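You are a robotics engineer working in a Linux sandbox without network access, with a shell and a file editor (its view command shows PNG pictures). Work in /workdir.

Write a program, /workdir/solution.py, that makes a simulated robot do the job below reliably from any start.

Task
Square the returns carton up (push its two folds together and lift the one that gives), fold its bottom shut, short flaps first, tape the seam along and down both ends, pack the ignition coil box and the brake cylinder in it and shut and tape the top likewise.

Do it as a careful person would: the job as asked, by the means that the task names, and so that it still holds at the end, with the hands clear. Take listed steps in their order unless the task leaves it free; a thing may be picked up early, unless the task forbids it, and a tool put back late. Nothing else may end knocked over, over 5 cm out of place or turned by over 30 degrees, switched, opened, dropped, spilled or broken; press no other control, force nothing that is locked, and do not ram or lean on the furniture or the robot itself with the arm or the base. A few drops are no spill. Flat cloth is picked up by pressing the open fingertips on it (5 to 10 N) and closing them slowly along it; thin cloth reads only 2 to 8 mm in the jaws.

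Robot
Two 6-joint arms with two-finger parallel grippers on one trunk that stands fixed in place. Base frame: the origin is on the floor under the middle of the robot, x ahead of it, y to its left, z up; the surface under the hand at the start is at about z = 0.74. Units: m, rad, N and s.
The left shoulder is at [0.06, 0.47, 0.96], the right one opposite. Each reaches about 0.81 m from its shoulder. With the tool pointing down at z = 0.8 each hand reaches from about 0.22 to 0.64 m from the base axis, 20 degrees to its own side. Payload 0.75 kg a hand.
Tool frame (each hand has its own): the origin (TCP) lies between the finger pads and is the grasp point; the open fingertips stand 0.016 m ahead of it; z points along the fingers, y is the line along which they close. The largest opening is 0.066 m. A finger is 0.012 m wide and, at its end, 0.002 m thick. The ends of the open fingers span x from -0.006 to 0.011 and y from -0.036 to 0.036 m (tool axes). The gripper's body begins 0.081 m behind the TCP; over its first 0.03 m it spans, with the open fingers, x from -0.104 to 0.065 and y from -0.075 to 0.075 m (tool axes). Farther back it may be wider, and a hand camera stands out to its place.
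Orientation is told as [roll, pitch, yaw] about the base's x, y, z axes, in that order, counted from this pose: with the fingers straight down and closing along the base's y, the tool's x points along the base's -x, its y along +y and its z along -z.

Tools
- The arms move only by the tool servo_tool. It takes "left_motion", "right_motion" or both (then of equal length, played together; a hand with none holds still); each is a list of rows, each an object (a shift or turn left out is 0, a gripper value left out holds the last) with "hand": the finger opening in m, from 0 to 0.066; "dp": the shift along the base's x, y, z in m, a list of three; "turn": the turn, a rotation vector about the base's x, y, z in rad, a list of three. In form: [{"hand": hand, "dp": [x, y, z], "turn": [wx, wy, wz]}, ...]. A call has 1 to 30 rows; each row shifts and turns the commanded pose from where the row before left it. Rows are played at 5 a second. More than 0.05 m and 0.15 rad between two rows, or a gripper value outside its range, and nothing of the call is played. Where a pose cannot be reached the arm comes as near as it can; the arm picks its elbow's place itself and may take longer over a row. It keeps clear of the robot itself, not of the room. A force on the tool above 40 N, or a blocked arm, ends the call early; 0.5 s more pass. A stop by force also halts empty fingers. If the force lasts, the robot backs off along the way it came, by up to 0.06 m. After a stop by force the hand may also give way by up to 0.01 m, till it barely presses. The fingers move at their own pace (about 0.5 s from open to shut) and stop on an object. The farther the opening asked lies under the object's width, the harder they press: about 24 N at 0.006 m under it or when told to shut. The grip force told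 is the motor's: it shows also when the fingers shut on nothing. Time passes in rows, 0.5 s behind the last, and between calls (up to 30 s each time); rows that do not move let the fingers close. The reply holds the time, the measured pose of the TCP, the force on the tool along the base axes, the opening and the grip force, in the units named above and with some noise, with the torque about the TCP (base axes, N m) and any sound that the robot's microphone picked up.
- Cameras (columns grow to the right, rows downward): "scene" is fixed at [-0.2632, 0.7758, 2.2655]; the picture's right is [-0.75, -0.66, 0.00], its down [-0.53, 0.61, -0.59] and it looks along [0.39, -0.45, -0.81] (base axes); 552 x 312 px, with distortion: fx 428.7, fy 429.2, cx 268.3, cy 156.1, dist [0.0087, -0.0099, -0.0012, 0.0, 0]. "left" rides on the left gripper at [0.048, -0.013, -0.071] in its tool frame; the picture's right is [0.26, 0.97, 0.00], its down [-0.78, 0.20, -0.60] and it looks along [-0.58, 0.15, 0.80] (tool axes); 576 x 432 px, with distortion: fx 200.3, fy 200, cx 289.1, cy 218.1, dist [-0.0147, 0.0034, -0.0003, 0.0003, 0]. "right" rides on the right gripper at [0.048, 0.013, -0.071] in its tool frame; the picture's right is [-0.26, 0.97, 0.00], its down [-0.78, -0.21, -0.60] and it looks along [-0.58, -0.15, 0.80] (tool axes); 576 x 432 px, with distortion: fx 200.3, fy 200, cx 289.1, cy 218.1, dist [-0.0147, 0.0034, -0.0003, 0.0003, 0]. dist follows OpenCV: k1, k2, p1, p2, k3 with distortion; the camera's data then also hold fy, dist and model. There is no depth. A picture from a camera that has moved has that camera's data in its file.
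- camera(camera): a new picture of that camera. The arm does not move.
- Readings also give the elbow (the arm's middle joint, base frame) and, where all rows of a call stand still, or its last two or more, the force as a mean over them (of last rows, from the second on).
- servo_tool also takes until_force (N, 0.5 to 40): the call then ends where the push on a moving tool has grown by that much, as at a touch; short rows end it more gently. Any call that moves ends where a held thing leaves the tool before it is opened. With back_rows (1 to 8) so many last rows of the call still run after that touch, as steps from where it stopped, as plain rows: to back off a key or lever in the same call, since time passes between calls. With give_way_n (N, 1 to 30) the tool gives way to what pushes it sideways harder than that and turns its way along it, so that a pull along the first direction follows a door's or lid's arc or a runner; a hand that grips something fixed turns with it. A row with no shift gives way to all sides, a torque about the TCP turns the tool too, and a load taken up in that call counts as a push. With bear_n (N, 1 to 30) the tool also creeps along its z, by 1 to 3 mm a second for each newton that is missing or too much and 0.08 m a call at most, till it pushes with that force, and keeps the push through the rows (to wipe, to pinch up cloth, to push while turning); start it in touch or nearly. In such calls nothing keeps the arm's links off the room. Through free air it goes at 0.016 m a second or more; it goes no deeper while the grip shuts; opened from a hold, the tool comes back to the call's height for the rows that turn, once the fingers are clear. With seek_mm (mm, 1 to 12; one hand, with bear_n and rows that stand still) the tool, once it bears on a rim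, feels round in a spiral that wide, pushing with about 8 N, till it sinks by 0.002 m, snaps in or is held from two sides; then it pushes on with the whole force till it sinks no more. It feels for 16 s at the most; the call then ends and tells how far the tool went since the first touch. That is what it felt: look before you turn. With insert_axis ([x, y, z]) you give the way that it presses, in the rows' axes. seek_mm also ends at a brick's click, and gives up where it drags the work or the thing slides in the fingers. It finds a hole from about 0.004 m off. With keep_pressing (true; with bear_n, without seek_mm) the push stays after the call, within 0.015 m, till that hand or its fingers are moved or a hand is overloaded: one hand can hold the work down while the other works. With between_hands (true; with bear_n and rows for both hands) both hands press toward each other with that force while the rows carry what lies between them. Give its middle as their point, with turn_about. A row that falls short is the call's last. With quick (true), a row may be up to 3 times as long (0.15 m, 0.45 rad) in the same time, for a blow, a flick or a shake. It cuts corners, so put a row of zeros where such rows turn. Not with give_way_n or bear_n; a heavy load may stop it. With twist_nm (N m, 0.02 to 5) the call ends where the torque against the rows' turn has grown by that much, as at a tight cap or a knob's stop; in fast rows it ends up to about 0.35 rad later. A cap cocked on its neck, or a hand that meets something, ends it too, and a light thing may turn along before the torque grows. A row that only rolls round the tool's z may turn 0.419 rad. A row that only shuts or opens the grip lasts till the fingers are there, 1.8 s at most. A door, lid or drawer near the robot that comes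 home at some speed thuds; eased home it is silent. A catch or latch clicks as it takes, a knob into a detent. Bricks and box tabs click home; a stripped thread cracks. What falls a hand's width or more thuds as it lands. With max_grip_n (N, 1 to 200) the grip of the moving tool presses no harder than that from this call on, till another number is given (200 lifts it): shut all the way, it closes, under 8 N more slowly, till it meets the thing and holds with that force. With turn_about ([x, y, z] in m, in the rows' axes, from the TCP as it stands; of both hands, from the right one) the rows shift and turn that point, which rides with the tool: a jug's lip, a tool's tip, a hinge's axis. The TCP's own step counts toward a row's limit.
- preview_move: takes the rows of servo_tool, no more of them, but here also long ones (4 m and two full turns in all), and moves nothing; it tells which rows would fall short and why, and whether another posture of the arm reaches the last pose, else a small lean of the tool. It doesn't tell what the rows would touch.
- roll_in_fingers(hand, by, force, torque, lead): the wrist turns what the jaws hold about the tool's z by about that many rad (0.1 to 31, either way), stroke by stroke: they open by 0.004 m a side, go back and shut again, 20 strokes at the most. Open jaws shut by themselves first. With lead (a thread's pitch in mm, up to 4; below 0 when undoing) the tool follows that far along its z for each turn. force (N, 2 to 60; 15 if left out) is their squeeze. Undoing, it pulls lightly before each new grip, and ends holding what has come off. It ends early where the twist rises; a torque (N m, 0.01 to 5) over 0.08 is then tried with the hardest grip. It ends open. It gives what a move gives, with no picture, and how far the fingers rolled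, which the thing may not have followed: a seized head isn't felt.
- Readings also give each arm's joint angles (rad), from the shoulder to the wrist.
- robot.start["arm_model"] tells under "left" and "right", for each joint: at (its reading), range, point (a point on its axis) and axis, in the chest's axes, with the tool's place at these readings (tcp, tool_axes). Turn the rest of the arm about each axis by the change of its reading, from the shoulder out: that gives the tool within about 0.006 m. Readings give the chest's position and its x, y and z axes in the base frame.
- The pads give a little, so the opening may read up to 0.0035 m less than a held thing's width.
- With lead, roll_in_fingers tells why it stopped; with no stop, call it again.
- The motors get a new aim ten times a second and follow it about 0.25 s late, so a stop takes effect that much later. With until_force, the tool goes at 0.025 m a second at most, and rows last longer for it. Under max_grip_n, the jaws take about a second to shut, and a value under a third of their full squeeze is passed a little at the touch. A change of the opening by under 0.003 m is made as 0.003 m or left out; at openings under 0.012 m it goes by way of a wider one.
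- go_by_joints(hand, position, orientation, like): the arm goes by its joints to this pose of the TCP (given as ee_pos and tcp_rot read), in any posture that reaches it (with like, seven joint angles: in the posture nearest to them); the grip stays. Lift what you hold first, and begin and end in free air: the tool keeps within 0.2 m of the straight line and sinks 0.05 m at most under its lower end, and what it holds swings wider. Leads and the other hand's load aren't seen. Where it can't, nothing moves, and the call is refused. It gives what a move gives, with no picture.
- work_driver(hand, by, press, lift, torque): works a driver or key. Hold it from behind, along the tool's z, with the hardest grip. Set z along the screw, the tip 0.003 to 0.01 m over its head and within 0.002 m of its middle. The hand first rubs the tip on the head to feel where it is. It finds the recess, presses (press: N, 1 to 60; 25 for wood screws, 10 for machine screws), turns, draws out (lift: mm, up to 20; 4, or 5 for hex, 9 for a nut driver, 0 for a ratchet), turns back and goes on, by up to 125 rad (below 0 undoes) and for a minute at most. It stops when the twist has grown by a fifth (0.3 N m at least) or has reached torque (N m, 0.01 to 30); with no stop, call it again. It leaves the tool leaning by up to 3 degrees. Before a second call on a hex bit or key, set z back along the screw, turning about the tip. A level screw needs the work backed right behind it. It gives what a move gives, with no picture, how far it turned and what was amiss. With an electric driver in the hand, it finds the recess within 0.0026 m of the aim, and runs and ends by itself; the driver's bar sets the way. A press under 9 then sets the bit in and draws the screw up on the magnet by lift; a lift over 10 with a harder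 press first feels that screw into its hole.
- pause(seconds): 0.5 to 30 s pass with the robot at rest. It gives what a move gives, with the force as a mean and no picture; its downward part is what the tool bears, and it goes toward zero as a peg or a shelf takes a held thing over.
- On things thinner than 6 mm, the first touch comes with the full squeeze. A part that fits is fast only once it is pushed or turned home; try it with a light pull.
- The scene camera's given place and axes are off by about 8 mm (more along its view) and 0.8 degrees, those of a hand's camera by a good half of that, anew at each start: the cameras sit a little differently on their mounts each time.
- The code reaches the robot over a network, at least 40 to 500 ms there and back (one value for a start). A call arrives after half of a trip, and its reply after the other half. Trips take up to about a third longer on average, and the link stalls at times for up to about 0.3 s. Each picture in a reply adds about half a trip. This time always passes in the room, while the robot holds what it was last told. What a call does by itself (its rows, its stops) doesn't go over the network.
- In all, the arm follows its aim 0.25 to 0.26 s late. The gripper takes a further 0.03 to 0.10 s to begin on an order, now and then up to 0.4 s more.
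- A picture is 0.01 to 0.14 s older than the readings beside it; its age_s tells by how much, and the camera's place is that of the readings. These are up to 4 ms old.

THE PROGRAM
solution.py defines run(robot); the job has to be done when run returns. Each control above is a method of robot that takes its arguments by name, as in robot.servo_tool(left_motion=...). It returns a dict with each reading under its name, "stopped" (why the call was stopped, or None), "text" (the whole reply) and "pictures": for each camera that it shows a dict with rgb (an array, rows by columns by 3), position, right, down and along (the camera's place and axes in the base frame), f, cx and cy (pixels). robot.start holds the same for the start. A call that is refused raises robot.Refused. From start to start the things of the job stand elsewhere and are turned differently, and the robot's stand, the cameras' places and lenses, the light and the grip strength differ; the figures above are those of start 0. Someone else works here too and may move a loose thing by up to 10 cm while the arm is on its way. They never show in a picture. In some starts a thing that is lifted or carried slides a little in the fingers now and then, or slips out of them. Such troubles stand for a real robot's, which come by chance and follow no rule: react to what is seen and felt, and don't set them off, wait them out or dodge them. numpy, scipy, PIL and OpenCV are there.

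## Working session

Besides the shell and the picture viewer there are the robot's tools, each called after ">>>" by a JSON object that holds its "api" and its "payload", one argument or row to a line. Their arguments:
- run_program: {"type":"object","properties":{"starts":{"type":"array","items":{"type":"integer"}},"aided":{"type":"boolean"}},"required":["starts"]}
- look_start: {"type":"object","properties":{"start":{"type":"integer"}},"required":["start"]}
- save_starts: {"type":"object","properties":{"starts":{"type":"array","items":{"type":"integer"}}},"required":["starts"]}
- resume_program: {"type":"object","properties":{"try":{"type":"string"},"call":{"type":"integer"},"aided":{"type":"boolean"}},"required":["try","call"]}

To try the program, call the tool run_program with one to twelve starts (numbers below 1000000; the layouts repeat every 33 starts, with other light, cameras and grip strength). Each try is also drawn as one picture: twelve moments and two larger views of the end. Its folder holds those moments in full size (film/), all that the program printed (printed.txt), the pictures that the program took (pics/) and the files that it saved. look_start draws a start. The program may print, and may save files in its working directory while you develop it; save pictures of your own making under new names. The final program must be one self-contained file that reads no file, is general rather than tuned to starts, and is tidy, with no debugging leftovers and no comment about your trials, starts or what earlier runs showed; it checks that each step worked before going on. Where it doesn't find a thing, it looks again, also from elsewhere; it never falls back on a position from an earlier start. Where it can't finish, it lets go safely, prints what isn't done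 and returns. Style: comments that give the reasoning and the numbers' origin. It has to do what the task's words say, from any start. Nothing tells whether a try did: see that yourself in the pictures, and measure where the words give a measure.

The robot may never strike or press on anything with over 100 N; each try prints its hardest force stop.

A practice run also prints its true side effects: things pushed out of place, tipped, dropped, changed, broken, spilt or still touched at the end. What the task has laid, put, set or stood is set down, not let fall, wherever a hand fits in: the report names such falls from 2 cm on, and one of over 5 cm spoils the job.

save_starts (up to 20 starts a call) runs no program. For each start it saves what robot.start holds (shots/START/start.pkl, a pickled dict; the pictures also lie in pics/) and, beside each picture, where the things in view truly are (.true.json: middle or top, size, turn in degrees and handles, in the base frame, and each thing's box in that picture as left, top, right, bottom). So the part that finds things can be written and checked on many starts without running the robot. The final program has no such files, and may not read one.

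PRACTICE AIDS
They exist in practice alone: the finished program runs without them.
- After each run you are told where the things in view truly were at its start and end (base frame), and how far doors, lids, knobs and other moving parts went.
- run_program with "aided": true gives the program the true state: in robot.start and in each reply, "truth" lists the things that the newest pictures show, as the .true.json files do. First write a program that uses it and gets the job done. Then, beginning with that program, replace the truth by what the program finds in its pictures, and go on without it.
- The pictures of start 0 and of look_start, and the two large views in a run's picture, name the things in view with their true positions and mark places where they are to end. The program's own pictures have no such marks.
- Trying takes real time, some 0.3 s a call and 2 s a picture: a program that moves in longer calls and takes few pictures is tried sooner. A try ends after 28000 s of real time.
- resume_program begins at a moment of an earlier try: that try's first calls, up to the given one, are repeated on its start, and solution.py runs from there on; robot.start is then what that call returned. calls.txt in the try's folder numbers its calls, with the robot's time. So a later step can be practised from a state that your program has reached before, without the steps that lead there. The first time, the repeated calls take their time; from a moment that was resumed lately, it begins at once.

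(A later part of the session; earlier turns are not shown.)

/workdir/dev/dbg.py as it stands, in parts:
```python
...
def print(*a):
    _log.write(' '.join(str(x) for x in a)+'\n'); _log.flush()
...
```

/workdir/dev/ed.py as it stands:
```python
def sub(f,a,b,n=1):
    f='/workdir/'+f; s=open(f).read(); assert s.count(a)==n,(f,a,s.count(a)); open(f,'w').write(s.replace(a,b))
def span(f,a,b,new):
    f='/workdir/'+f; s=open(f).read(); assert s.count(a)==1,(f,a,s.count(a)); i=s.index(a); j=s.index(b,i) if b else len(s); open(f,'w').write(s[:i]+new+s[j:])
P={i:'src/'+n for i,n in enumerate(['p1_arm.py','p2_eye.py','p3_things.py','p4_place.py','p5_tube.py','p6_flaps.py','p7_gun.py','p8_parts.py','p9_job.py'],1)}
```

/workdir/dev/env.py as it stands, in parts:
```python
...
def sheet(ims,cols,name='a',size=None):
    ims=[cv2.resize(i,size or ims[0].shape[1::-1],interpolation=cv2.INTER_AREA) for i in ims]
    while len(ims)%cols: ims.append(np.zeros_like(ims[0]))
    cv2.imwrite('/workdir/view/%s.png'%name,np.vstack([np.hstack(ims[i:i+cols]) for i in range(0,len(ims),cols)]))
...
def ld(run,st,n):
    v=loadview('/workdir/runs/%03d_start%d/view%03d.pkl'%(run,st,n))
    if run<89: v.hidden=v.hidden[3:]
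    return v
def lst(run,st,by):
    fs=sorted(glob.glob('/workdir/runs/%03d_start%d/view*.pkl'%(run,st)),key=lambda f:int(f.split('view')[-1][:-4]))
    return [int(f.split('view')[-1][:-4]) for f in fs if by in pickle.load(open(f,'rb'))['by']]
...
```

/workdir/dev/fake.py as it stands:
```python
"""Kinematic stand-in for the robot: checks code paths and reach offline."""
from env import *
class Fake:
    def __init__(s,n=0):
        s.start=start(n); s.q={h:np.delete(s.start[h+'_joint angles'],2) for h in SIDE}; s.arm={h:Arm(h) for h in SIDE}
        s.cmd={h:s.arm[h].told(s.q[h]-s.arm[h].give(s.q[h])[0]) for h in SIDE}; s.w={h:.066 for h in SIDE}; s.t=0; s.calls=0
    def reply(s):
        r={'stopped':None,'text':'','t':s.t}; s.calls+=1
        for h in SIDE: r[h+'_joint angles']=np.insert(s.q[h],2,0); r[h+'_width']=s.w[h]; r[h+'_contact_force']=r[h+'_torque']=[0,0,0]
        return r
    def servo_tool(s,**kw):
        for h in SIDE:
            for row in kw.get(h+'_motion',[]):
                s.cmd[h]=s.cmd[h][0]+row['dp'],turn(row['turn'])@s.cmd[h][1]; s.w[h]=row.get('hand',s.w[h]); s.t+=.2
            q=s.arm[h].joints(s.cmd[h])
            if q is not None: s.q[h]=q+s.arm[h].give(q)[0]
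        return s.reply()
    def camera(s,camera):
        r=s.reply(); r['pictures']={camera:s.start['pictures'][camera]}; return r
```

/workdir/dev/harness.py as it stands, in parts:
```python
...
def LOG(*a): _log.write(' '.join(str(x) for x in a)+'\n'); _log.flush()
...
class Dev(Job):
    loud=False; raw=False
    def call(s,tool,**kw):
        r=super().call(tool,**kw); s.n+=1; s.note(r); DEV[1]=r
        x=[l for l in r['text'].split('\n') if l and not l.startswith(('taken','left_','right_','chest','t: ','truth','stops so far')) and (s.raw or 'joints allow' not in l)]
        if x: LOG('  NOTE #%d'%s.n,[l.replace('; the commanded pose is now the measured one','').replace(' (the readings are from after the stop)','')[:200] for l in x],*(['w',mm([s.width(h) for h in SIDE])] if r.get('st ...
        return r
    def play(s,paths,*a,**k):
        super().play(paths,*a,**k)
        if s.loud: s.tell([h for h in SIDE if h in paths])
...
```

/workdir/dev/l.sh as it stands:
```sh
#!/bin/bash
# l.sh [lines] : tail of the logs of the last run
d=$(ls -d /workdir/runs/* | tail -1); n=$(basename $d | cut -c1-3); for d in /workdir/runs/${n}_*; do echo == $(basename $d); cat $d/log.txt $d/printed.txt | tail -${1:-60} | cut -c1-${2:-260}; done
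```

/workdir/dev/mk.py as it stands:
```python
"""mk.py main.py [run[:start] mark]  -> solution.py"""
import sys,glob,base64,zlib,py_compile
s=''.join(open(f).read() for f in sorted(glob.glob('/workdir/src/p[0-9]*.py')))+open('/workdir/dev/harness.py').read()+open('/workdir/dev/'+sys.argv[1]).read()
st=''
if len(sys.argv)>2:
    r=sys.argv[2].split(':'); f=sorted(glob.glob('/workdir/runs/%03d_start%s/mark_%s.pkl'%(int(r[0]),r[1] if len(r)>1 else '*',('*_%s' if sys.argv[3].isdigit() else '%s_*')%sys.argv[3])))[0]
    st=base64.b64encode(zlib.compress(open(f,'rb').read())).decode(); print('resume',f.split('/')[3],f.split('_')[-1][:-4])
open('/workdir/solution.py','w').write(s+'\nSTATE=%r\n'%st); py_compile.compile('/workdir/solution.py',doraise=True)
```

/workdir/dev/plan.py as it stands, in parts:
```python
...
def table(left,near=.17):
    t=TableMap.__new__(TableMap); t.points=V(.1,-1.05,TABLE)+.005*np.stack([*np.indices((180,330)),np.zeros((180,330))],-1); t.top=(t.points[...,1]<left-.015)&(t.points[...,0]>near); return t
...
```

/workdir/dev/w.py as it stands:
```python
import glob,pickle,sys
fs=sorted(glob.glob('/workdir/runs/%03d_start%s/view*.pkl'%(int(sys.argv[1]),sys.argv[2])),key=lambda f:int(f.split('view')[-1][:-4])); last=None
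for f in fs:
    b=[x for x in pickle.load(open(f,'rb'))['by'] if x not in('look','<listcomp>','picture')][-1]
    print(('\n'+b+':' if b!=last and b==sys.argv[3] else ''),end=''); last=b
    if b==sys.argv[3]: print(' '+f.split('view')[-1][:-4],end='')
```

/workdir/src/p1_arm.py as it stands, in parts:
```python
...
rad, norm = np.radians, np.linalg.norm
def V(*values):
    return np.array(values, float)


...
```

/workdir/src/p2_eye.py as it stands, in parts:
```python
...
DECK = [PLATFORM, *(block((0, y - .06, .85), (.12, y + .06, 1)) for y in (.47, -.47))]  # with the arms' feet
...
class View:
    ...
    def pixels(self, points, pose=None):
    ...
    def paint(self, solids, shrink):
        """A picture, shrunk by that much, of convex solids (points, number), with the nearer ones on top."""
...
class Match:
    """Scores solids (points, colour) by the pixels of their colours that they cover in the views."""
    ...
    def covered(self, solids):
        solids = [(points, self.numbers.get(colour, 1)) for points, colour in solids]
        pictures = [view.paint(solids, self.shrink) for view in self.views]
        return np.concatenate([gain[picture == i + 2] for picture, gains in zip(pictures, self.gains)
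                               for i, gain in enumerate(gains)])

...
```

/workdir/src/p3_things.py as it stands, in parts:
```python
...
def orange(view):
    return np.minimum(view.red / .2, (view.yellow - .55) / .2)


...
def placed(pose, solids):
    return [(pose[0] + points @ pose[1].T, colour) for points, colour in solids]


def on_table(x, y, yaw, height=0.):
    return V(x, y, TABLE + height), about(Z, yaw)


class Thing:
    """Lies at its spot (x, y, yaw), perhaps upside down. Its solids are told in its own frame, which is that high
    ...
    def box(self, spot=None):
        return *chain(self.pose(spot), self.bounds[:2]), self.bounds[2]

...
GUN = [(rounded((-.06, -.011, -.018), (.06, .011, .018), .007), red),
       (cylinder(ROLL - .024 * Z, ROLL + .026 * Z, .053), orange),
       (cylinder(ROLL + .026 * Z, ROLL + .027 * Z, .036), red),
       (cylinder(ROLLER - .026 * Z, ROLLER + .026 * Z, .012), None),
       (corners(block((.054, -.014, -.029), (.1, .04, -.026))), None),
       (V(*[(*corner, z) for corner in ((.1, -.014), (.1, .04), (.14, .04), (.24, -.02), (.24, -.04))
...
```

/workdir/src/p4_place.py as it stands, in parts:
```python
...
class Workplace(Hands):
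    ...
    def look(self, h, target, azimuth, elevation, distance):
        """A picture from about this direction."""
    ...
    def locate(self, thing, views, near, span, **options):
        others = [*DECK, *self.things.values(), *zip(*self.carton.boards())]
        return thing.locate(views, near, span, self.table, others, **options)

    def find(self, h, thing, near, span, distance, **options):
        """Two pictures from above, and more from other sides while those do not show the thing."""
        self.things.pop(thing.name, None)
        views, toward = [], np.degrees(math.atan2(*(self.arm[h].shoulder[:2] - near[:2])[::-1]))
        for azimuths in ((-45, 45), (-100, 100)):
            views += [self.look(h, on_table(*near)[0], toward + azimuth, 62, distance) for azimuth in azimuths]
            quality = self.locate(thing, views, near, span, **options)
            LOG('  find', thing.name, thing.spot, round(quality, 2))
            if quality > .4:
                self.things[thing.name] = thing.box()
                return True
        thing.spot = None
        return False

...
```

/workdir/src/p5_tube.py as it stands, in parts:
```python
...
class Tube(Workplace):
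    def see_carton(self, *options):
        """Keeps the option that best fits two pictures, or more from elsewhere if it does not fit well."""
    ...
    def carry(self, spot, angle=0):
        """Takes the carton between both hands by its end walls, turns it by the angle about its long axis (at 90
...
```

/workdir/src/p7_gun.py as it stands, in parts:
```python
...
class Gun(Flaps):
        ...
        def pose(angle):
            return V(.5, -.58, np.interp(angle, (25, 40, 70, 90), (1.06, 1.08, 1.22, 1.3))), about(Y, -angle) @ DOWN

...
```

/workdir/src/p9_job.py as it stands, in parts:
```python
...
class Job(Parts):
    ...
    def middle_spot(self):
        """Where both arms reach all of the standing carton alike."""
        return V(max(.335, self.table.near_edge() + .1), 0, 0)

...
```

>>> {"api": "resume_program", "payload": {
  "try": "089_start2",
  "call": 148,
  "aided": true
}}

```text
start 2: the program ran to its end; ended at 422 s after 36 calls; force stops 0; side effects: none; picture: runs/090_start2/film.png
truly, at the start (base frame, m): ignition coil box middle [0.499, 0.161, 0.767], turned -40.0 degrees; returns carton inside top [0.268, -0.162, 0.828], turned -71.0 degrees; brake cylinder middle [0.626, 0.211, 0.763], turned 146.0 degrees; returns carton front top flap middle [0.399, -0.117, 0.742], turned to 0.0 degrees (shut 90.0, open 0.0); returns carton left top flap middle [0.384, -0.085, 0.749], turned to 0.0 degrees (shut 90.0, open 0.0); returns carton left wall middle [0.299, -0.115, 0.749], turned to 2.0 degrees (shut 90.0, open 0.0); returns carton back top flap middle [0.454, -0.278, 0.752], turned to 0.0 degrees (shut 90.0, open 0.0); returns carton back wall middle [0.365, -0.308, 0.752], turned to 178.0 degrees (shut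 90.0, open 0.0); returns carton front bottom flap middle [0.221, -0.178, 0.742], turned to 0.0 degrees (shut 90.0, open 0.0); returns carton left bottom flap middle [0.214, -0.144, 0.749], turned to 0.0 degrees (shut 90.0, open 0.0); returns carton back bottom flap middle [0.277, -0.339, 0.752], turned to 0.0 degrees (shut 90.0, open 0.0); carton leaflet middle [0.65, -0.244, 0.873], turned -77.0 degrees
truly, at the end (base frame, m): ignition coil box middle [0.488, 0.285, 0.767], turned 89.0 degrees; returns carton inside top [0.327, 0.115, 0.828], turned -91.0 degrees; brake cylinder middle [0.626, 0.211, 0.763], turned 146.0 degrees; returns carton back bottom flap middle [0.274, -0.032, 0.829], turned to 0.0 degrees (shut 90.0, open 0.0); returns carton back wall middle [0.368, -0.034, 0.829], turned to 150.7 degrees (shut 90.0, open 0.0); returns carton back top flap middle [0.461, -0.037, 0.829], turned to 0.0 degrees (shut 90.0, open 0.0); returns carton right bottom flap middle [0.276, -0.079, 0.784], turned to -0.0 degrees (shut 90.0, open 0.0); returns carton left bottom flap middle [0.283, 0.163, 0.787], turned to 0.0 degrees (shut 90.0, open 0.0)
truly, parts that move: returns carton front top flap turns from 90 (shut) to 0 (open) degrees: 0 at the start, 0 to 1.6 on the way, 0.8 at the end; returns carton left top flap turns from 90 (shut) to 0 (open) degrees: 0 at the start, 0 to 0.7 on the way, 0.6 at the end; returns carton left wall turns from 90 (shut) to 0 (open) degrees: 2 at the start, 2 to 84.6 on the way, 29.3 at the end; returns carton back top flap turns from 90 (shut) to 0 (open) degrees: 0 at the start, 0 to 0 on the way, 0 at the end; returns carton back wall turns from 90 (shut) to 0 (open) degrees: 178 at the start, 95.4 to 178 on the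 way, 150.7 at the end; returns carton front bottom flap turns from 90 (shut) to 0 (open) degrees: 0 at the start, 0 to 0 on the way, 0 at the end; returns carton left bottom flap turns from 90 (shut) to 0 (open) degrees: 0 at the start, 0 to 0 on the way, 0 at the end; returns carton back bottom flap turns from 90 (shut) to 0 (open) degrees: 0 at the start, 0 to 0 on the way, 0 at the end
```

```bash
cd /workdir/dev; ./l.sh 40 200
```

```text
== 090_start2
   model  c(359,-172,782) y-0.7 W26.5 [0 0 1 1 0 0 0 0] | true l(364,-53,783) W26.5 b:l0,r0,f0,b0 t:l0,r0,f0,b0
#153 t337  L(352,419,1089) e2,-1,-1 F7,-1,2 w0 l(364,-53,783) W26.5 b:l0,r0,f0,b0 t:l0,r0,f0,b0
#154 t340  R(350,-419,1089) e0,1,-1 F-5,-1,-3 w0 b(364,-249,821) W26.5 b:r0,b0 t:r0,b0
#155 t344  L(361,53,792) e0,2,0 F1,-1,3 w0 l(364,-53,783) W26.5 b:l0,r0,f0,b0 t:l0,r0,f0,b0
#156 t346  L(360,47,757) e-1,0,-2 F-4,5,4 w0 l(364,-53,783) W26.5 b:l0,r0,f0,b0 t:l0,r0,f0,b0
#157 t348  L(360,47,754) e-1,0,-2 F-4,5,6 w0 l(364,-53,783) W26.5 b:l0,r0,f0,b0 t:l0,r0,f0,b0
#158 t349  L(360,46,754) e-1,-1,1 F-6,8,10 w0 l(364,-53,783) W26.5 b:l0,r0,f0,b0 t:l0,r0,f0,b0
#159 t350  L(361,46,755) e0,-1,4 F-7,10,13 w0 l(364,-53,783) W26.5 b:l0,r0,f0,b0 t:l0,r0,f0,b0
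#160 t351  L(362,39,755) e0,0,-1 F-5,4,4 w0 l(364,-53,783) W26.5 b:l0,r0,f0,b0 t:l0,r0,f0,b0
#161 t354  R(355,-410,862) e-1,0,1 F1,0,4 w66 l(364,-53,783) W26.5 b:l0,r0,f0,b0 t:l0,r0,f0,b0
#162 t356  R(357,-367,819) e0,0,0 F1,0,3 w66 l(364,-53,783) W26.5 b:l0,r0,f0,b0 t:l0,r0,f0,b0
#163 t361  R(360,-255,904) e2,1,0 F1,-1,-4 w66 l(365,-4,824) W67.5 b:l0,r0,f0,b0 t:l0,r0,f0,b0
#164 t364  R(371,-219,907) e12,-16,1 F-5,-17,14 w66 l(368,17,830) W82.2 b:l0,r0,f0,b0 t:l0,r0,f2,b0
  NOTE #165 ['stopped in row 3 (right hand): the held thing left the tool'] w 0,66
#166 t367  L(366,77,803) e4,-2,7 F5,-5,-5 w0 l(367,48,821) W61.8 b:l0,r0,f0,b0 t:l0,r0,f1,b0
#167 t369  L(363,177,899) e-1,-2,3 F5,-4,-3 w0 l(368,56,815) W52.6 b:l0,r0,f0,b0 t:l0,r0,f1,b0
#168 t374  R(359,-102,867) e-1,-4,-4 F-5,-8,2 w66 l(373,169,799) W37.3 b:l0,r0,f0,b0 t:l0,r0,f1,b0
#169 t380  R(360,-102,866) e0,-3,-4 F-4,-6,2 w66 l(373,169,799) W37.3 b:l0,r0,f0,b0 t:l1,r0,f1,b0
#170 t385  R(360,-190,909) e1,0,2 F6,4,-4 w66 l(373,161,787) W29.3 b:l0,r0,f0,b0 t:l1,r0,f1,b0
#171 t387  R(360,-219,917) e1,2,4 F6,3,-4 w66 l(373,161,787) W29.3 b:l0,r0,f0,b0 t:l1,r0,f1,b0
#172 t389  R(361,-270,963) e3,0,1 F1,1,-5 w66 l(373,161,787) W29.3 b:l0,r0,f0,b0 t:l1,r0,f1,b0
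#173 t392  L(266,25,1088) e0,2,0 F0,0,-3 w0 l(373,161,787) W29.3 b:l0,r0,f0,b0 t:l1,r0,f1,b0
#175 t397  R(254,-212,1092) e-1,1,4 F3,3,1 w0 l(373,161,787) W29.3 b:l0,f0,b0 t:l1,r0,f1,b0
  see_carton 0.21 18 [-51]
#177 t403  L(389,149,1012) e0,0,0 F1,-1,2 w0 c(370,40,786) y-1.7 W29.3 b:l0,f0,b0 t:l1,r0,f1,b0
#179 t410  R(375,-350,1011) e0,-1,-1 F-4,2,-1 w0 c(370,40,786) y-1.7 W29.3 b:l0,f0,b0 t:l1,r0,f1,b0
  see_carton 0.03 6 [-198]
#181 t414  L(265,33,1210) e0,-1,1 F-4,10,-9 w0 r(366,-81,784) W29.3 b:l0,r0,b0 t:r0,b0
#183 t421  R(239,-123,1227) e-2,1,1 F-2,-7,-9 w0 b(368,-34,829) W29.3 b:l0,r0,b0 t:b0
  see_carton 0.06 19 [-270]
Traceback (most recent call last):
  File "solution.py", line 1923, in run
    try: main(s)
  File "solution.py", line 1927, in main
    s.keep=0; s.loud=True; s.see_carton(); s.overfold(); s.see_carton()
  File "solution.py", line 1080, in see_carton
    raise Trouble('the carton is not found')
<run_path>.Trouble: the carton is not found

#184 t421  L(265,33,1210) e0,-1,1 F-3,8,-7 w0 R(239,-123,1227) e-2,1,1 F-2,-7,-9 w0 b(368,-34,829) W29.3 b:l0,r0,b0 t:b0
```

```bash
cd /workdir/runs; grep -E '^#' 070_start0/log.txt | head -24 | cut -c1-150; ls 090_start2/film 090_start2/pics | head -40 | tr '\n' ' '; cd ../dev; cat > m7.py <<'E'
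def main(s):
    s.keep=0; s.see_carton(); s.loud=True; s.carry(s.middle_spot(),90)
E
python3 mk.py m7.py 89:3 180
```

```text
#97 t177  L(358,61,790) e3,2,-2 F1,-2,3 w0 c(353,-164,828) y0 W26 b:l0,r0,f0,b0 t:l0,f0,b0
#98 t179  L(355,55,759) e0,1,1 F-3,5,3 w0 c(353,-164,828) y0 W26 b:l0,r0,f0,b0 t:l0,f0,b0
#99 t180  L(355,55,757) e0,1,1 F-2,6,3 w0 c(353,-164,828) y0 W26 b:l0,r0,f0,b0 t:l0,f0,b0
#100 t181  L(355,55,755) e0,0,2 F-4,6,5 w0 c(353,-164,828) y0 W26 b:l0,r0,f0,b0 t:l0,f0,b0
#101 t181  L(356,54,755) e0,-1,4 F-7,9,12 w0 c(353,-164,828) y0 W26 b:l0,r0,f0,b0 t:l0,f0,b0
#102 t183  L(356,46,758) e1,-1,1 F-5,4,4 w0 c(353,-164,828) y0 W26 b:l0,r0,f0,b0 t:l0,f0,b0
#103 t186  R(354,-403,860) e0,0,0 F1,0,2 w66 c(353,-164,828) y0 W26 b:l0,r0,f0,b0 t:l0,f0,b0
#104 t188  R(354,-361,817) e0,0,0 F2,-1,3 w66 c(353,-164,828) y0 W26 b:l0,r0,f0,b0 t:l0,f0,b0
#105 t193  R(355,-248,903) e0,0,-1 F0,-3,-4 w66 c(354,-119,829) y0 W69 b:l0,r0,f0,b0 t:l0,f0,b0
#106 t196  R(360,-203,906) e5,-8,-1 F-6,-10,13 w66 c(358,-90,829) y1 W87.1 b:l0,r0,f0,b0 t:l0,f0,b0
#107 t197  L(356,86,798) e1,-1,1 F5,-5,-5 w0 c(357,-87,828) y1 W88.3 b:l0,r0,f0,b0 t:l0,f0,b0
#108 t198  L(355,185,896) e0,-2,0 F6,-4,-4 w0 c(357,-87,828) y1 W88.4 b:l0,r0,f0,b0 t:l0,f0,b0
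#109 t203  R(354,-92,869) e-1,-1,-2 F-6,-9,12 w66 c(357,-28,828) y-1 W135 b:l0,r0,f0,b0 t:l0,f0,b0
#110 t209  R(354,-91,869) e-1,0,-2 F-5,-7,10 w66 c(357,-27,828) y-1 W135 b:l0,r0,f0,b0 t:l0,f0,b0
#111 t213  R(353,-183,904) e-2,-1,-2 F6,5,-2 w66 c(353,-77,828) y-1 W101.7 b:l0,r0,f0,b0 t:l0,f0,b0
#112 t215  R(354,-213,913) e0,1,0 F6,4,-3 w66 c(353,-93,828) y-1 W90.7 b:l0,r0,f0,b0 t:l0,f0,b0
#113 t217  R(354,-264,961) e-1,-1,-1 F0,1,-4 w66 c(353,-93,828) y-1 W90.6 b:l0,r0,f0,b0 t:l0,f0,b0
#119 t231  L(362,86,865) e4,0,0 F1,-1,3 w66 c(353,-93,828) y-1 W90.6 b:l0,r0,f0,b0 t:l0,r0,f0,b0
#120 t236  R(353,-271,865) e1,0,0 F2,-1,4 w66 c(353,-93,828) y-1 W90.6 b:l0,r0,f0,b0 t:l0,r0,f0,b0
#121 t238  L(355,53,855) e-2,-1,0 F-4,4,3 w66 R(350,-239,854) e-2,0,-1 F-5,-2,4 w66 c(353,-93,828) y-1 W90.6 b:l0,r0,f0,b0 t:l0,r0,f0,b0
#122 t239  L(358,48,856) e2,1,1 F-5,12,3 w66 R(354,-233,854) e1,-2,-1 F-4,-9,3 w66 c(353,-94,828) y-1 W89.8 b:l0,r0,f0,b0 t:l0,r0,f0,b0
#123 t240  L(360,48,856) e3,1,1 F-4,12,3 w66 R(354,-234,854) e2,-3,-1 F-4,-9,3 w66 c(353,-94,828) y-1 W89.8 b:l0,r0,f0,b0 t:l0,r0,f0,b0
#124 t243  L(360,49,958) e3,1,-2 F5,1,-6 w66 R(352,-233,958) e0,-1,-2 F4,-5,-4 w66 c(351,-93,915) y-1 W89.2 b:l0,r0,f0,b0 t:l0,r0,f0,b0
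#125 t244  L(362,58,959) e3,0,-1 F6,1,-6 w66 R(356,-223,959) e1,-1,-1 F-5,-7,2 w66 c(345,-84,929) y-1 W89.2 b:l0,r0,f0,b0 t:l0,r0,f0,b0
090_start2/film: 00_0s.png 01_20s.png 02_48s.png 03_71s.png 04_101s.png 05_126s.png 06_161s.png 07_190s.png 08_239s.png 09_285s.png 10_361s.png 11_422s.png  090_start2/pics: 184_left.json 184_left.png 186_right.json 186_right.png 211_left.json 211_left.png 213_right.json 213_right.png 215_left.json 215_left.png 218_right.json 218_right.png 220_left.json 220_left.png 222_right.json 222_right.png resume 089_start3 180
```

>>> {"api": "resume_program", "payload": {
  "try": "089_start3",
  "call": 180,
  "aided": true
}}

```text
start 3: the program ran to its end; ended at 410 s after 19 calls; force stops 0; side effects: returns front bottom is still touched; picture: runs/091_start3/film.png
truly, at the start (base frame, m): ignition coil box middle [0.704, 0.193, 0.767], turned -130.0 degrees; returns carton inside top [0.321, -0.162, 0.828], turned -94.0 degrees; brake cylinder middle [0.317, 0.132, 0.763], turned -172.0 degrees; returns carton left wall middle [0.368, -0.13, 0.749], turned to 2.0 degrees (shut 90.0, open 0.0); returns carton back wall middle [0.353, -0.335, 0.752], turned to 178.0 degrees (shut 90.0, open 0.0); returns carton front bottom flap middle [0.272, -0.159, 0.742], turned to 0.0 degrees (shut 90.0, open 0.0); returns carton left bottom flap middle [0.278, -0.124, 0.749], turned to 0.0 degrees (shut 90.0, open 0.0); returns carton back bottom flap middle [0.26, -0.328, 0.752], turned to 0.0 degrees (shut 90.0, open 0.0); returns carton front top flap middle [0.459, -0.172, 0.742], turned to 0.0 degrees (shut 90.0, open 0.0); returns carton left top flap middle [0.458, -0.137, 0.749], turned to 0.0 degrees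 (shut 90.0, open 0.0); returns carton back top flap middle [0.447, -0.342, 0.752], turned to 0.0 degrees (shut 90.0, open 0.0); carton leaflet middle [0.726, -0.273, 0.873], turned -89.0 degrees
truly, at the end (base frame, m): returns carton middle [0.282, 0.0, 0.788], turned -90.0 degrees; ignition coil box middle [0.704, 0.193, 0.767], turned -130.0 degrees; returns carton inside top [0.273, 0.0, 0.885], turned -90.0 degrees; brake cylinder middle [0.498, 0.239, 0.763], turned -173.0 degrees; returns carton left wall middle [0.314, 0.122, 0.869], turned to 89.9 degrees (shut 90.0, open 0.0); returns carton right wall middle [0.314, -0.122, 0.869], turned to 89.9 degrees (shut 90.0, open 0.0); returns carton left top flap middle [0.398, 0.122, 0.835], turned to -0.6 degrees (shut 90.0, open 0.0); returns carton right top flap middle [0.397, -0.122, 0.835], turned to 0.4 degrees (shut 90.0, open 0.0); returns carton left bottom flap middle [0.231, 0.122, 0.903], turned to 0.0 degrees (shut 90.0, open 0.0); returns carton right bottom flap middle [0.231, -0.122, 0.903], turned to -0.0 degrees (shut 90.0, open 0.0); returns carton back wall middle [0.347, 0.0, 0.949], turned to 90.1 degrees (shut 90.0, open 0.0); returns carton back top flap middle [0.434, 0.0, 0.914], turned to 0.0 degrees (shut 90.0, open 0.0); returns carton back bottom flap middle [0.26, 0.0, 0.985], turned to 0.0 degrees (shut 90.0, open 0.0); returns carton front bottom flap middle [0.195, 0.0, 0.825], turned to 2.3 degrees (shut 90.0, open 0.0); carton leaflet middle [0.726, -0.273, 0.873], turned -89.0 degrees
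truly, parts that move: returns carton left wall turns from 90 (shut) to 0 (open) degrees: 2 at the start, 2 to 135 on the way, 89.9 at the end; returns carton back wall turns from 90 (shut) to 0 (open) degrees: 178 at the start, 45 to 178 on the way, 90.1 at the end; returns carton front bottom flap turns from 90 (shut) to 0 (open) degrees: 0 at the start, 0 to 4.1 on the way, 2.3 at the end; returns carton left bottom flap turns from 90 (shut) to 0 (open) degrees: 0 at the start, 0 to 0 on the way, 0 at the end; returns carton back bottom flap turns from 90 (shut) to 0 (open) degrees: 0 at the start, 0 to 0 on the way, 0 at the end; returns carton front top flap turns from 90 (shut) to 0 (open) degrees: 0 at the start, 0 to 5.6 on the way, 3.3 at the end; returns carton left top flap turns from 90 (shut) to 0 (open) degrees: 0 at the start, -0.6 to 0 on the way, -0.6 at the end; returns carton back top flap turns from 90 (shut) to 0 (open) degrees: 0 at the start, 0 to 0 on the way, 0 at the end
```

```bash
cd /workdir/dev; ./l.sh 40 200
```

```text
== 091_start3
  see_carton 0.87 126 [108]
   model  c(350,-101,829) y-1.2 W90.9 [0 0 2 0 0 1 1 1] | true c(344,-101,829) y-1.2 W91 b:l0,r0,f0,b0 t:l0,r0,f1,b0
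#188 t386  L(354,77,863) e1,-1,-1 F1,0,2 w66 c(344,-101,829) y-1.2 W91 b:l0,r0,f0,b0 t:l0,r0,f1,b0
#189 t392  R(347,-280,863) e1,1,-1 F3,-1,2 w66 c(344,-101,829) y-1.2 W91 b:l0,r0,f0,b0 t:l0,r0,f1,b0
#190 t394  L(352,45,849) e-1,-1,-1 F-4,5,3 w66 R(346,-248,851) e-1,1,1 F-4,-2,3 w66 c(344,-101,829) y-1.2 W91 b:l0,r0,f0,b0 t:l0,r0,f1,b0
#191 t396  L(353,38,856) e0,0,1 F-2,9,-4 w66 R(348,-243,855) e1,-2,1 F0,-6,-5 w66 c(348,-103,831) y-1.2 W90.5 b:l0,r0,f0,b0 t:l0,r0,f1,b0
#192 t398  L(353,39,963) e0,1,1 F5,0,-5 w66 R(347,-243,960) e0,-1,-2 F3,-5,-5 w66 c(350,-102,936) y-1.2 W90.5 b:l0,r0,f0,b0 t:l0,r0,f1,b0
#193 t400  L(359,73,960) e1,1,1 F6,2,-5 w66 R(356,-209,958) e2,-2,-1 F-3,-7,1 w66 c(364,-68,903) y-0.5 W90.8 b:l0,r0,f0,b0 t:l0,r0,f1,b0
#194 t402  L(361,106,953) e1,0,2 F5,3,-6 w66 R(359,-176,950) e1,-2,-1 F-3,-8,3 w65 c(338,-35,897) y-0.2 W91 b:l0,r0,f0,b0 t:l0,r0,f1,b0
#195 t403  L(358,140,941) e1,0,1 F5,3,-6 w66 R(358,-142,939) e1,-2,-1 F-4,-9,3 w65 c(311,-1,902) y0.0 W90.5 b:l0,r0,f0,b0 t:l0,r0,f1,b0
#196 t405  L(358,142,897) e1,2,6 F-5,9,9 w65 R(359,-140,894) e2,0,3 F-4,-8,6 w66 c(314,0,867) y0.0 W89.7 b:l0,r0,f3,b0 t:l0,r0,f6,b0
#197 t407  L(359,141,877) e2,1,5 F-5,9,6 w65 R(359,-140,875) e2,0,3 F-3,-8,7 w66 c(314,0,866) y-0.2 W89.9 b:l0,r0,f4,b0 t:l-1,r0,f6,b0
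#198 t409  L(357,151,878) e0,1,3 F4,-2,-6 w66 R(356,-150,876) e-1,0,0 F4,3,-6 w66 c(314,0,869) y0.0 W89.9 b:l0,r0,f2,b0 t:l-1,r0,f3,b0
#199 t410  L(358,190,896) e1,0,0 F4,-2,-7 w66 R(359,-191,896) e2,-1,0 F4,0,-6 w66 c(314,0,869) y0.0 W89.9 b:l0,r0,f2,b0 t:l-1,r0,f3,b0
```

```bash
cd /workdir/dev; awk '/===== 7/,/lay_strip the tape/' ../runs/089_start1/log.txt | grep -v '   fold' | cut -c1-175 | head -70; python3 w.py 89 1 see_packed;  python3 w.py 89 1 still_there
```

```text
===== 7 spreading the top flaps
- spread_flaps #748 t1686
  NOTE #749 ['hardest press of base, trunk or arm so far: 34 N']
  NOTE #751 ['hardest press of base, trunk or arm so far: 34 N']
  see_carton 0.87 96 [13, 74, 82]
   model  c(337,3,791) y0.3 W90.9 [93 92 86 91  2  0  0 -1] | true c(340,4,792) y0.5 W90.5 b:l92,r93,f90,b90 t:l0,r0,f1,b0
  NOTE #753 ['hardest press of base, trunk or arm so far: 34 N']
  NOTE #754 ['hardest press of base, trunk or arm so far: 34 N']
  NOTE #755 ['hardest press of base, trunk or arm so far: 34 N']
  NOTE #756 ['hardest press of base, trunk or arm so far: 34 N']
  NOTE #757 ['hardest press of base, trunk or arm so far: 34 N']
  NOTE #758 ['hardest press of base, trunk or arm so far: 34 N']
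  NOTE #759 ['hardest press of base, trunk or arm so far: 34 N']
  NOTE #760 ['hardest press of base, trunk or arm so far: 34 N']
  NOTE #761 ['hardest press of base, trunk or arm so far: 34 N']
  NOTE #762 ['hardest press of base, trunk or arm so far: 34 N']
  NOTE #763 ['hardest press of base, trunk or arm so far: 34 N']
  NOTE #764 ['hardest press of base, trunk or arm so far: 34 N']
  NOTE #765 ['hardest press of base, trunk or arm so far: 34 N']
- spread_flaps #765 t1735
  NOTE #766 ['hardest press of base, trunk or arm so far: 34 N']
  NOTE #768 ['hardest press of base, trunk or arm so far: 34 N']
  see_carton 0.65 106 [28, 49, 49]
   model  c(334,6,791) y-0.0 W91.0 [ 93  92  86  91 -26   0 -23  -1] | true c(338,7,792) y0.2 W90.5 b:l91,r92,f90,b90 t:l0,r0,f-26,b-23
  NOTE #770 ['hardest press of base, trunk or arm so far: 34 N']
  NOTE #771 ['hardest press of base, trunk or arm so far: 34 N']
===== 8 packing the brake cylinder
- pack #771 t1753
  NOTE #772 ['hardest press of base, trunk or arm so far: 34 N']
  NOTE #774 ['hardest press of base, trunk or arm so far: 34 N']
  see_carton 0.69 112 [61]
   model  c(335,6,791) y0.0 W90.9 [ 93  92  86  91 -24   0 -23  -1] | true c(338,7,792) y0.2 W90.5 b:l91,r92,f90,b90 t:l0,r0,f-26,b-23
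  NOTE #776 ['hardest press of base, trunk or arm so far: 34 N']
  NOTE #777 ['hardest press of base, trunk or arm so far: 34 N']
  NOTE #778 ['hardest press of base, trunk or arm so far: 34 N']
  NOTE #780 ['hardest press of base, trunk or arm so far: 34 N']
  see_packed brake cylinder [ 0.2603 -0.1247  8.3333] 0.0
  NOTE #782 ['hardest press of base, trunk or arm so far: 34 N']
  NOTE #784 ['hardest press of base, trunk or arm so far: 34 N']
  find brake cylinder [ 0.4996  0.3386 -0.1739] 0.78
  plan brake cylinder [ 0.4996  0.3386 -0.1739] (array([ 0.3215, -0.0367,  0.0285]), np.float64(0.0063), array([ 0.  , -0.17, -0.98]))
  NOTE #786 ['hardest press of base, trunk or arm so far: 34 N']
  NOTE #787 ['hardest press of base, trunk or arm so far: 34 N']
  still there brake cylinder 0.82 905
  NOTE #789 ['hardest press of base, trunk or arm so far: 34 N']
  NOTE #790 ['hardest press of base, trunk or arm so far: 34 N']
  NOTE #791 ['hardest press of base, trunk or arm so far: 34 N']
  NOTE #792 ['hardest press of base, trunk or arm so far: 34 N']
  NOTE #793 ['hardest press of base, trunk or arm so far: 34 N']
  NOTE #794 ['hardest press of base, trunk or arm so far: 34 N']
  NOTE #795 ['hardest press of base, trunk or arm so far: 34 N']
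  NOTE #796 ['hardest press of base, trunk or arm so far: 34 N']
  NOTE #797 ['hardest press of base, trunk or arm so far: 34 N']
  NOTE #798 ['hardest press of base, trunk or arm so far: 34 N']
  NOTE #799 ['hardest press of base, trunk or arm so far: 34 N']
  NOTE #800 ['hardest press of base, trunk or arm so far: 34 N']
  NOTE #801 ['hardest press of base, trunk or arm so far: 34 N']
  NOTE #802 ['hardest press of base, trunk or arm so far: 34 N']
  NOTE #803 ['hardest press of base, trunk or arm so far: 34 N']
  NOTE #804 ['hardest press of base, trunk or arm so far: 34 N']
  NOTE #805 ['hardest press of base, trunk or arm so far: 34 N']
  NOTE #806 ['hardest press of base, trunk or arm so far: 34 N']
  NOTE #807 ['hardest press of base, trunk or arm so far: 34 N']
  NOTE #808 ['hardest press of base, trunk or arm so far: 34 N']
- pack #808 t1820
  NOTE #809 ['hardest press of base, trunk or arm so far: 34 N']
  NOTE #811 ['hardest press of base, trunk or arm so far: 34 N']
  see_carton 0.68 112 [59]
   model  c(335,7,791) y-0.0 W91.0 [ 93  91  86  91 -23   0 -23   0] | true c(338,7,792) y0.2 W90.5 b:l91,r90,f90,b90 t:l0,r0,f-26,b-23
  NOTE #813 ['hardest press of base, trunk or arm so far: 34 N']

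see_packed: 779 781
see_packed: 816 818
see_packed: 827 829
see_packed: 865 867
see_packed: 913 915
see_packed: 955 957
see_packed: 992 994
still_there: 078
still_there: 282
still_there: 416
still_there: 549
still_there: 788
still_there: 836
still_there: 890
still_there: 922
still_there: 964
```

```bash
cd /workdir/dev; python3 - <<'E'
from ed import *
sub('dev/harness.py',"        if x: LOG(","        hp=[l for l in x if l.startswith('hardest press')]\n        if hp==s.hp: x=[l for l in x if l not in hp]\n        elif hp: s.hp=hp\n        x=[l for l in x if l!='heard: rip' or s.loud or 1]\n        if x: LOG(")
sub('dev/harness.py',"    loud=False; raw=False","    loud=False; raw=False; hp=None")
E
for i in 0 1 2 3 4; do grep -m1 -B4 'hardest' ../runs/089_start$i/log.txt | cut -c1-150; done; sed -i "/^  NOTE #[0-9]* \['hardest press of base, trunk or arm so far: 34 N'\]$/d" ../runs/089_start1/log.txt;  awk '/pack #808/,/lay_strip the tape/' ../runs/089_start1/log.txt | grep -vE '   fold|see_carton' | cut -c1-175 | head -60
```

```text
===== 6 turning it upright
- stand_up #720 t1607
  see_carton 0.84 128 [89, 96, 103]
   model  c(317,-184,874) y3.6 W89.9 [-2  0  1  0 93 92 86 91] | true c(321,-182,876) y3.8 W90.5 b:l95,r94,f90,b90 t:l0,f1,b0
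  NOTE #736 ['the right wrist leant on something, up to 34 N', 'hardest press of base, trunk or arm so far: 34 N']
- pack #808 t1820
   model  c(335,7,791) y-0.0 W91.0 [ 93  91  86  91 -23   0 -23   0] | true c(338,7,792) y0.2 W90.5 b:l91,r90,f90,b90 t:l0,r0,f-26,b-23
  see_packed brake cylinder [ 0.3199 -0.0408  1.4975] 0.82
===== 9 packing the ignition coil box
- pack #819 t1843
   model  c(334,7,791) y-0.1 W90.8 [ 93  91  86  91 -21   0 -23   0] | true c(338,7,792) y0.2 W90.5 b:l91,r90,f90,b90 t:l0,r0,f-26,b-23
  see_packed ignition coil box [ 0.2906 -0.0874 68.3074] -0.81
  find ignition coil box [ 0.5367  0.191  61.1406] 0.62
  plan ignition coil box [ 0.5367  0.191  61.1406] (array([ 0.3471,  0.0211, -0.0949]), np.float64(0.0141), array([ 0.,  0., -1.]))
  still there ignition coil box 0.87 1578
  NOTE #844 ['hardest press of base, trunk or arm so far: 34 N', 'stopped in row 7 (left hand): the held thing left the tool'] w 20,0
- pack #856 t1912
   model  c(334,5,791) y0.0 W90.4 [ 93  91  86  91 -22   0 -23  -1] | true c(338,7,792) y0.2 W90.5 b:l91,r90,f90,b90 t:l0,r0,f-26,b-23
  see_packed ignition coil box [ 0.2931 -0.0837 68.8746] -0.82
  find ignition coil box [  0.334    0.087  -10.0949] 0.0
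  find ignition coil box [ 0.299   0.055  39.9051] 0.0
  find ignition coil box [ 0.5299  0.1948 65.0823] 0.55
  find ignition coil box [ 0.529   0.1942 65.3461] 0.64
  plan ignition coil box [ 0.529   0.1942 65.3461] (array([0.3206, 0.0194, 0.0088]), np.float64(0.013), array([ 0.,  0., -1.]))
  still there ignition coil box 0.88 1607
!! TROUBLE pack the ignition coil box is not between the fingers
- pack #905 t2030
   model  c(335,7,792) y0.1 W91.0 [ 93  91  86  91 -21   0 -23  -1] | true c(338,7,792) y0.2 W90.5 b:l91,r90,f90,b90 t:l0,r0,f-26,b-23
  see_packed ignition coil box [ 0.2898 -0.089  68.8355] -0.83
  find ignition coil box [ 0.603   0.2336 70.9016] 0.7
  plan ignition coil box [ 0.603   0.2336 70.9016] (array([0.3215, 0.0207, 0.1067]), np.float64(0.0066), array([-0.26,  0.  , -0.97]))
  still there ignition coil box 0.82 2007
  NOTE #931 ['hardest press of base, trunk or arm so far: 34 N', 'stopped in row 3 (left hand): the force on the tool passed its limit at 40 N'] w 49,0
!! TROUBLE pack a move was cut short (stopped in row 3 (left hand): the force on the tool passed its limit at 40 N (the readings are from after the stop); the commanded pose i
- pack #946 t2097
   model  c(332,5,792) y-0.3 W90.3 [ 93  91  86  91 -20   0 -22   0] | true c(338,7,792) y0.2 W90.5 b:l91,r90,f90,b90 t:l0,r0,f-26,b-23
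  see_packed ignition coil box [ 0.2912 -0.0863 69.176 ] -0.82
  find ignition coil box [ 0.6044  0.2372 72.675 ] 0.66
  plan ignition coil box [ 0.6044  0.2372 72.675 ] (array([ 0.3187,  0.0192, -0.3326]), np.float64(0.0062), array([-0.26,  0.  , -0.97]))
  still there ignition coil box 0.85 1958
- pack #983 t2171
   model  c(333,6,793) y0.2 W90.6 [ 93  91  86  91 -21   0 -22  -1] | true c(338,7,792) y0.2 W90.5 b:l90,r90,f90,b90 t:l0,r0,f-26,b-23
  see_packed ignition coil box [ 0.3166  0.0142 -1.3773] 0.49
===== 10 shutting and taping the top
- seal #995 t2200
- crease_flaps #995 t2200
   model  c(334,8,792) y-0.5 W91.6 [ 93  91  86  91 -26   0 -23   0] | true c(338,7,792) y0.2 W90.5 b:l90,r90,f90,b90 t:l0,r0,f-26,b-23
   model  c(334,8,791) y0.4 W92.1 [ 93  91  86  91 -24  93 -23  93] | true c(338,7,792) y0.2 W90.4 b:l90,r90,f90,b90 t:l94,r91,f-26,b-23
- crease_flaps #1039 t2306
   model  c(336,6,789) y-0.5 W90.8 [93 91 86 91 53 93 53 92] | true c(340,5,792) y-0.7 W90.4 b:l90,b90 t:l94,r91,f54,b54
- place_for_taping #1045 t2325
   model  c(336,6,788) y-0.3 W89.7 [93 91 86 91 53 91 53 91] | true c(340,5,792) y-0.7 W90.4 b:l90,b90 t:l94,r91,f54,b54
  NOTE #1056 ['the right forearm leant on something, up to 27 N', 'hardest press of base, trunk or arm so far: 34 N']
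  NOTE #1057 ['the right forearm leant on something, up to 27 N', 'hardest press of base, trunk or arm so far: 34 N']
  NOTE #1058 ['the right forearm leant on something, up to 10 N', 'hardest press of base, trunk or arm so far: 34 N']
  NOTE #1059 ['the right wrist leant on something, up to 37 N', 'hardest press of base, trunk or arm so far: 37 N']
  NOTE #1060 ['the right wrist leant on something, up to 39 N', 'hardest press of base, trunk or arm so far: 39 N']
  NOTE #1061 ['the right wrist leant on something, up to 34 N', 'hardest press of base, trunk or arm so far: 39 N']
  NOTE #1062 ['the right forearm leant on something, up to 25 N', 'hardest press of base, trunk or arm so far: 39 N']
  NOTE #1063 ['the right forearm leant on something, up to 33 N', 'hardest press of base, trunk or arm so far: 39 N']
  NOTE #1064 ['the right forearm leant on something, up to 35 N', 'hardest press of base, trunk or arm so far: 39 N']
  NOTE #1065 ['the right forearm leant on something, up to 10 N', 'hardest press of base, trunk or arm so far: 39 N']
- place_for_taping #1065 t2369
  NOTE #1066 ['hardest press of base, trunk or arm so far: 39 N']
  NOTE #1067 ['hardest press of base, trunk or arm so far: 39 N']
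```

```bash
cd /workdir/dev; grep -m12 'find tape' ../runs/089_start4/log.txt; python3 w.py 89 4 find | cut -c1-200 | head -3; cat > c3.py <<'E'
from env import *
from plan import table
def LOG(*a): pass
run,st=int(sys.argv[1]),int(sys.argv[2]); vs=[ld(run,st,int(n)) for n in sys.argv[3:]]
g=Thing('tape gun',.029,GUN); T=vs[0].T['red tape gun']; near=V(*T['handles'][0][:2],0); t=table(.4); 
q=g.locate(vs,near,(.1,.1,30),t,DECK,rolls=(0,180)); print(q,g.spot,g.roll,T['handles'],T['yaw'])
m=Match(vs,g.colours,1,DECK); S=placed(g.pose(),g.solids)
for col in g.colours:
    x=m.covered([(p,c if c is col else None) for p,c in S]); print(col.__name__,x.sum(),abs(x).sum())
ims=[]
for v in vs[:2]:
    im=v.rgb[:,:,::-1].copy(); c=np.int32(v.pixels(g.pose()[0]+g.pose()[1]@V(.09,0,0))); 
    pic=v.paint([(p,{red:2,orange:3}.get(c_,1)) for p,c_ in S],1)
    for k,colr in ((2,(255,255,0)),(3,(255,0,0))):
        cs,_=cv2.findContours(np.uint8(pic==k),cv2.RETR_LIST,cv2.CHAIN_APPROX_NONE); cv2.drawContours(im,cs,-1,colr,1)
    gr=np.dstack([np.uint8(127+127*np.clip(f(v),-1,1)) for f in (red,orange,red)])
    for x in (im,gr): ims.append(cv2.resize(cv2.getRectSubPix(x,(260,200),tuple(map(float,c))),None,fx=1.5,fy=1.5))
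sheet(ims,2)
E
```

```text
  find tape gun [ 0.5405 -0.711  22.5589] 0.15
  find tape gun [ 0.5406 -0.7112 22.51  ] 0.2
  find tape gun [ 0.5428 -0.711  22.494 ] 0.65
  find tape gun [ 0.5408 -0.7107 22.3817] 0.2
  find tape gun [ 0.5408 -0.711  22.4978] 0.26
  find tape gun [ 0.5403 -0.7112 22.2484] -0.4
  find tape gun [ 0.5406 -0.7113 22.4008] 0.33
  find tape gun [ 0.5424 -0.7109 22.1075] 0.65
  find tape gun [ 0.5401 -0.7112 22.5167] 0.18
  find tape gun [ 0.5407 -0.7112 22.58  ] 0.23
  find tape gun [ 0.5397 -0.7112 22.2518] -0.42
  find tape gun [ 0.5409 -0.7113 22.2661] 0.32

find: 069 071 074 076
find: 095 097
```

```bash
cd /workdir/dev; n=$(python3 w.py 89 4 find | sed -n '4p' | cut -d' ' -f2-5); echo $n; python3 c3.py 89 4 $n
```

```text
291 293 295 297
0.20334199 [ 0.5405 -0.7111 22.3138] 0 [[0.541, -0.706, 0.769]] 22.0
red 22908.156 23846.328
orange 2084.9106 10053.223
```

View /workdir/view/a.png

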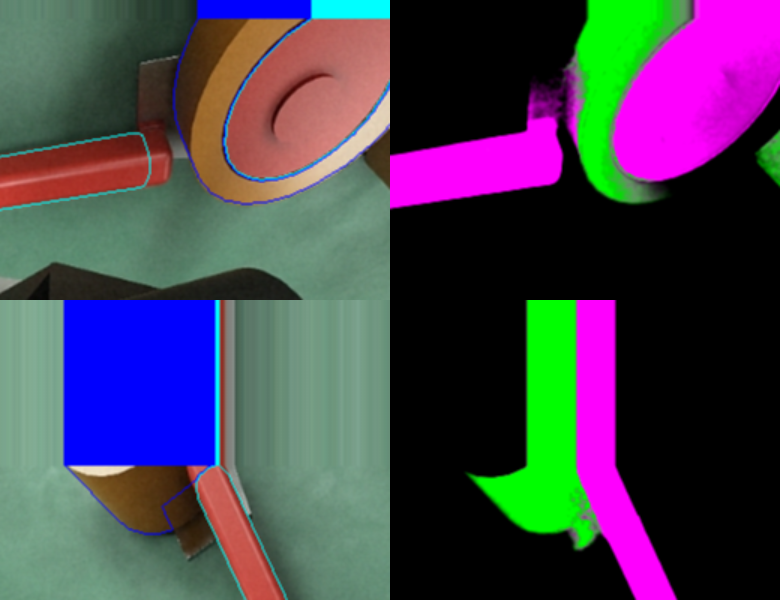

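```bash
cd /workdir/dev; python3 - <<'E'
from ed import *
sub(P[3],"""    return np.minimum(view.red / .2, (view.yellow - .55) / .2)
""","""    \"\"\"Tape is glossy, so bright and pale pixels do not speak against it.\"\"\"
    glare = (view.light > np.median(view.light[view.light > 3.5]) + .1) & (view.red > -.12)
    return np.maximum(np.minimum(view.red / .2, (view.yellow - .55) / .2), glare - 1.)
""")
sub(P[4],"self.look(h, on_table(*near)[0], toward","self.look(h, thing.box(near)[0], toward")
E
cat > c4.py <<'E'
from env import *
from plan import table
import subprocess
def LOG(*a): pass
t=table(.4)
for run,st in ((86,0),(87,3),(87,4),(89,0),(89,1),(89,4)):
    ns=lst(run,st,'see_gun'); o=''
    for k in range(0,min(len(ns),20),2):
        vs=[ld(run,st,n) for n in ns[k:k+2]]; T=[v.T['red tape gun'] for v in vs if 'red tape gun' in v.T]
        if not T: continue
        T=T[0]; g=Thing('tape gun',.029,GUN); near=V(*T['handles'][0][:2],T['yaw'])
        q=g.locate(vs,near,(.1,.1,30),t,DECK,rolls=(0,180)); o+=' %.2f%s(%d)'%(q,'*' if abs(T['handles'][0][2]-.769)>.005 else '',1000*norm(g.spot[:2]-near[:2]))
    print(run,st,o)
E
python3 c4.py
```

```text
86 0 
87 3  0.79(3) 0.84(4) 0.80(3) 0.81(4)
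87 4  0.74(5) 0.91(5) 0.00(196) 0.00(148) -0.25(26) 0.00(167) 0.26(3) 0.00(120) 0.00(155) -0.26(27)
89 0  0.86(9) 0.87(6) 0.88(9) 0.82(6) 0.86(8) 0.88(9) 0.81(7) 0.86(9) 0.88(8)
89 1  0.83(3) 0.83(5) 0.83(4) 0.85(5) 0.83(3) 0.86(4) 0.86(4) 0.82(4) 0.86(4) 0.00*(93)
89 4  0.73(4) 0.51(5) 0.80(5) 0.76(4) 0.53(8) 0.60(5) 0.95(21) 0.80(5) 0.76(4) 0.42(9)
```

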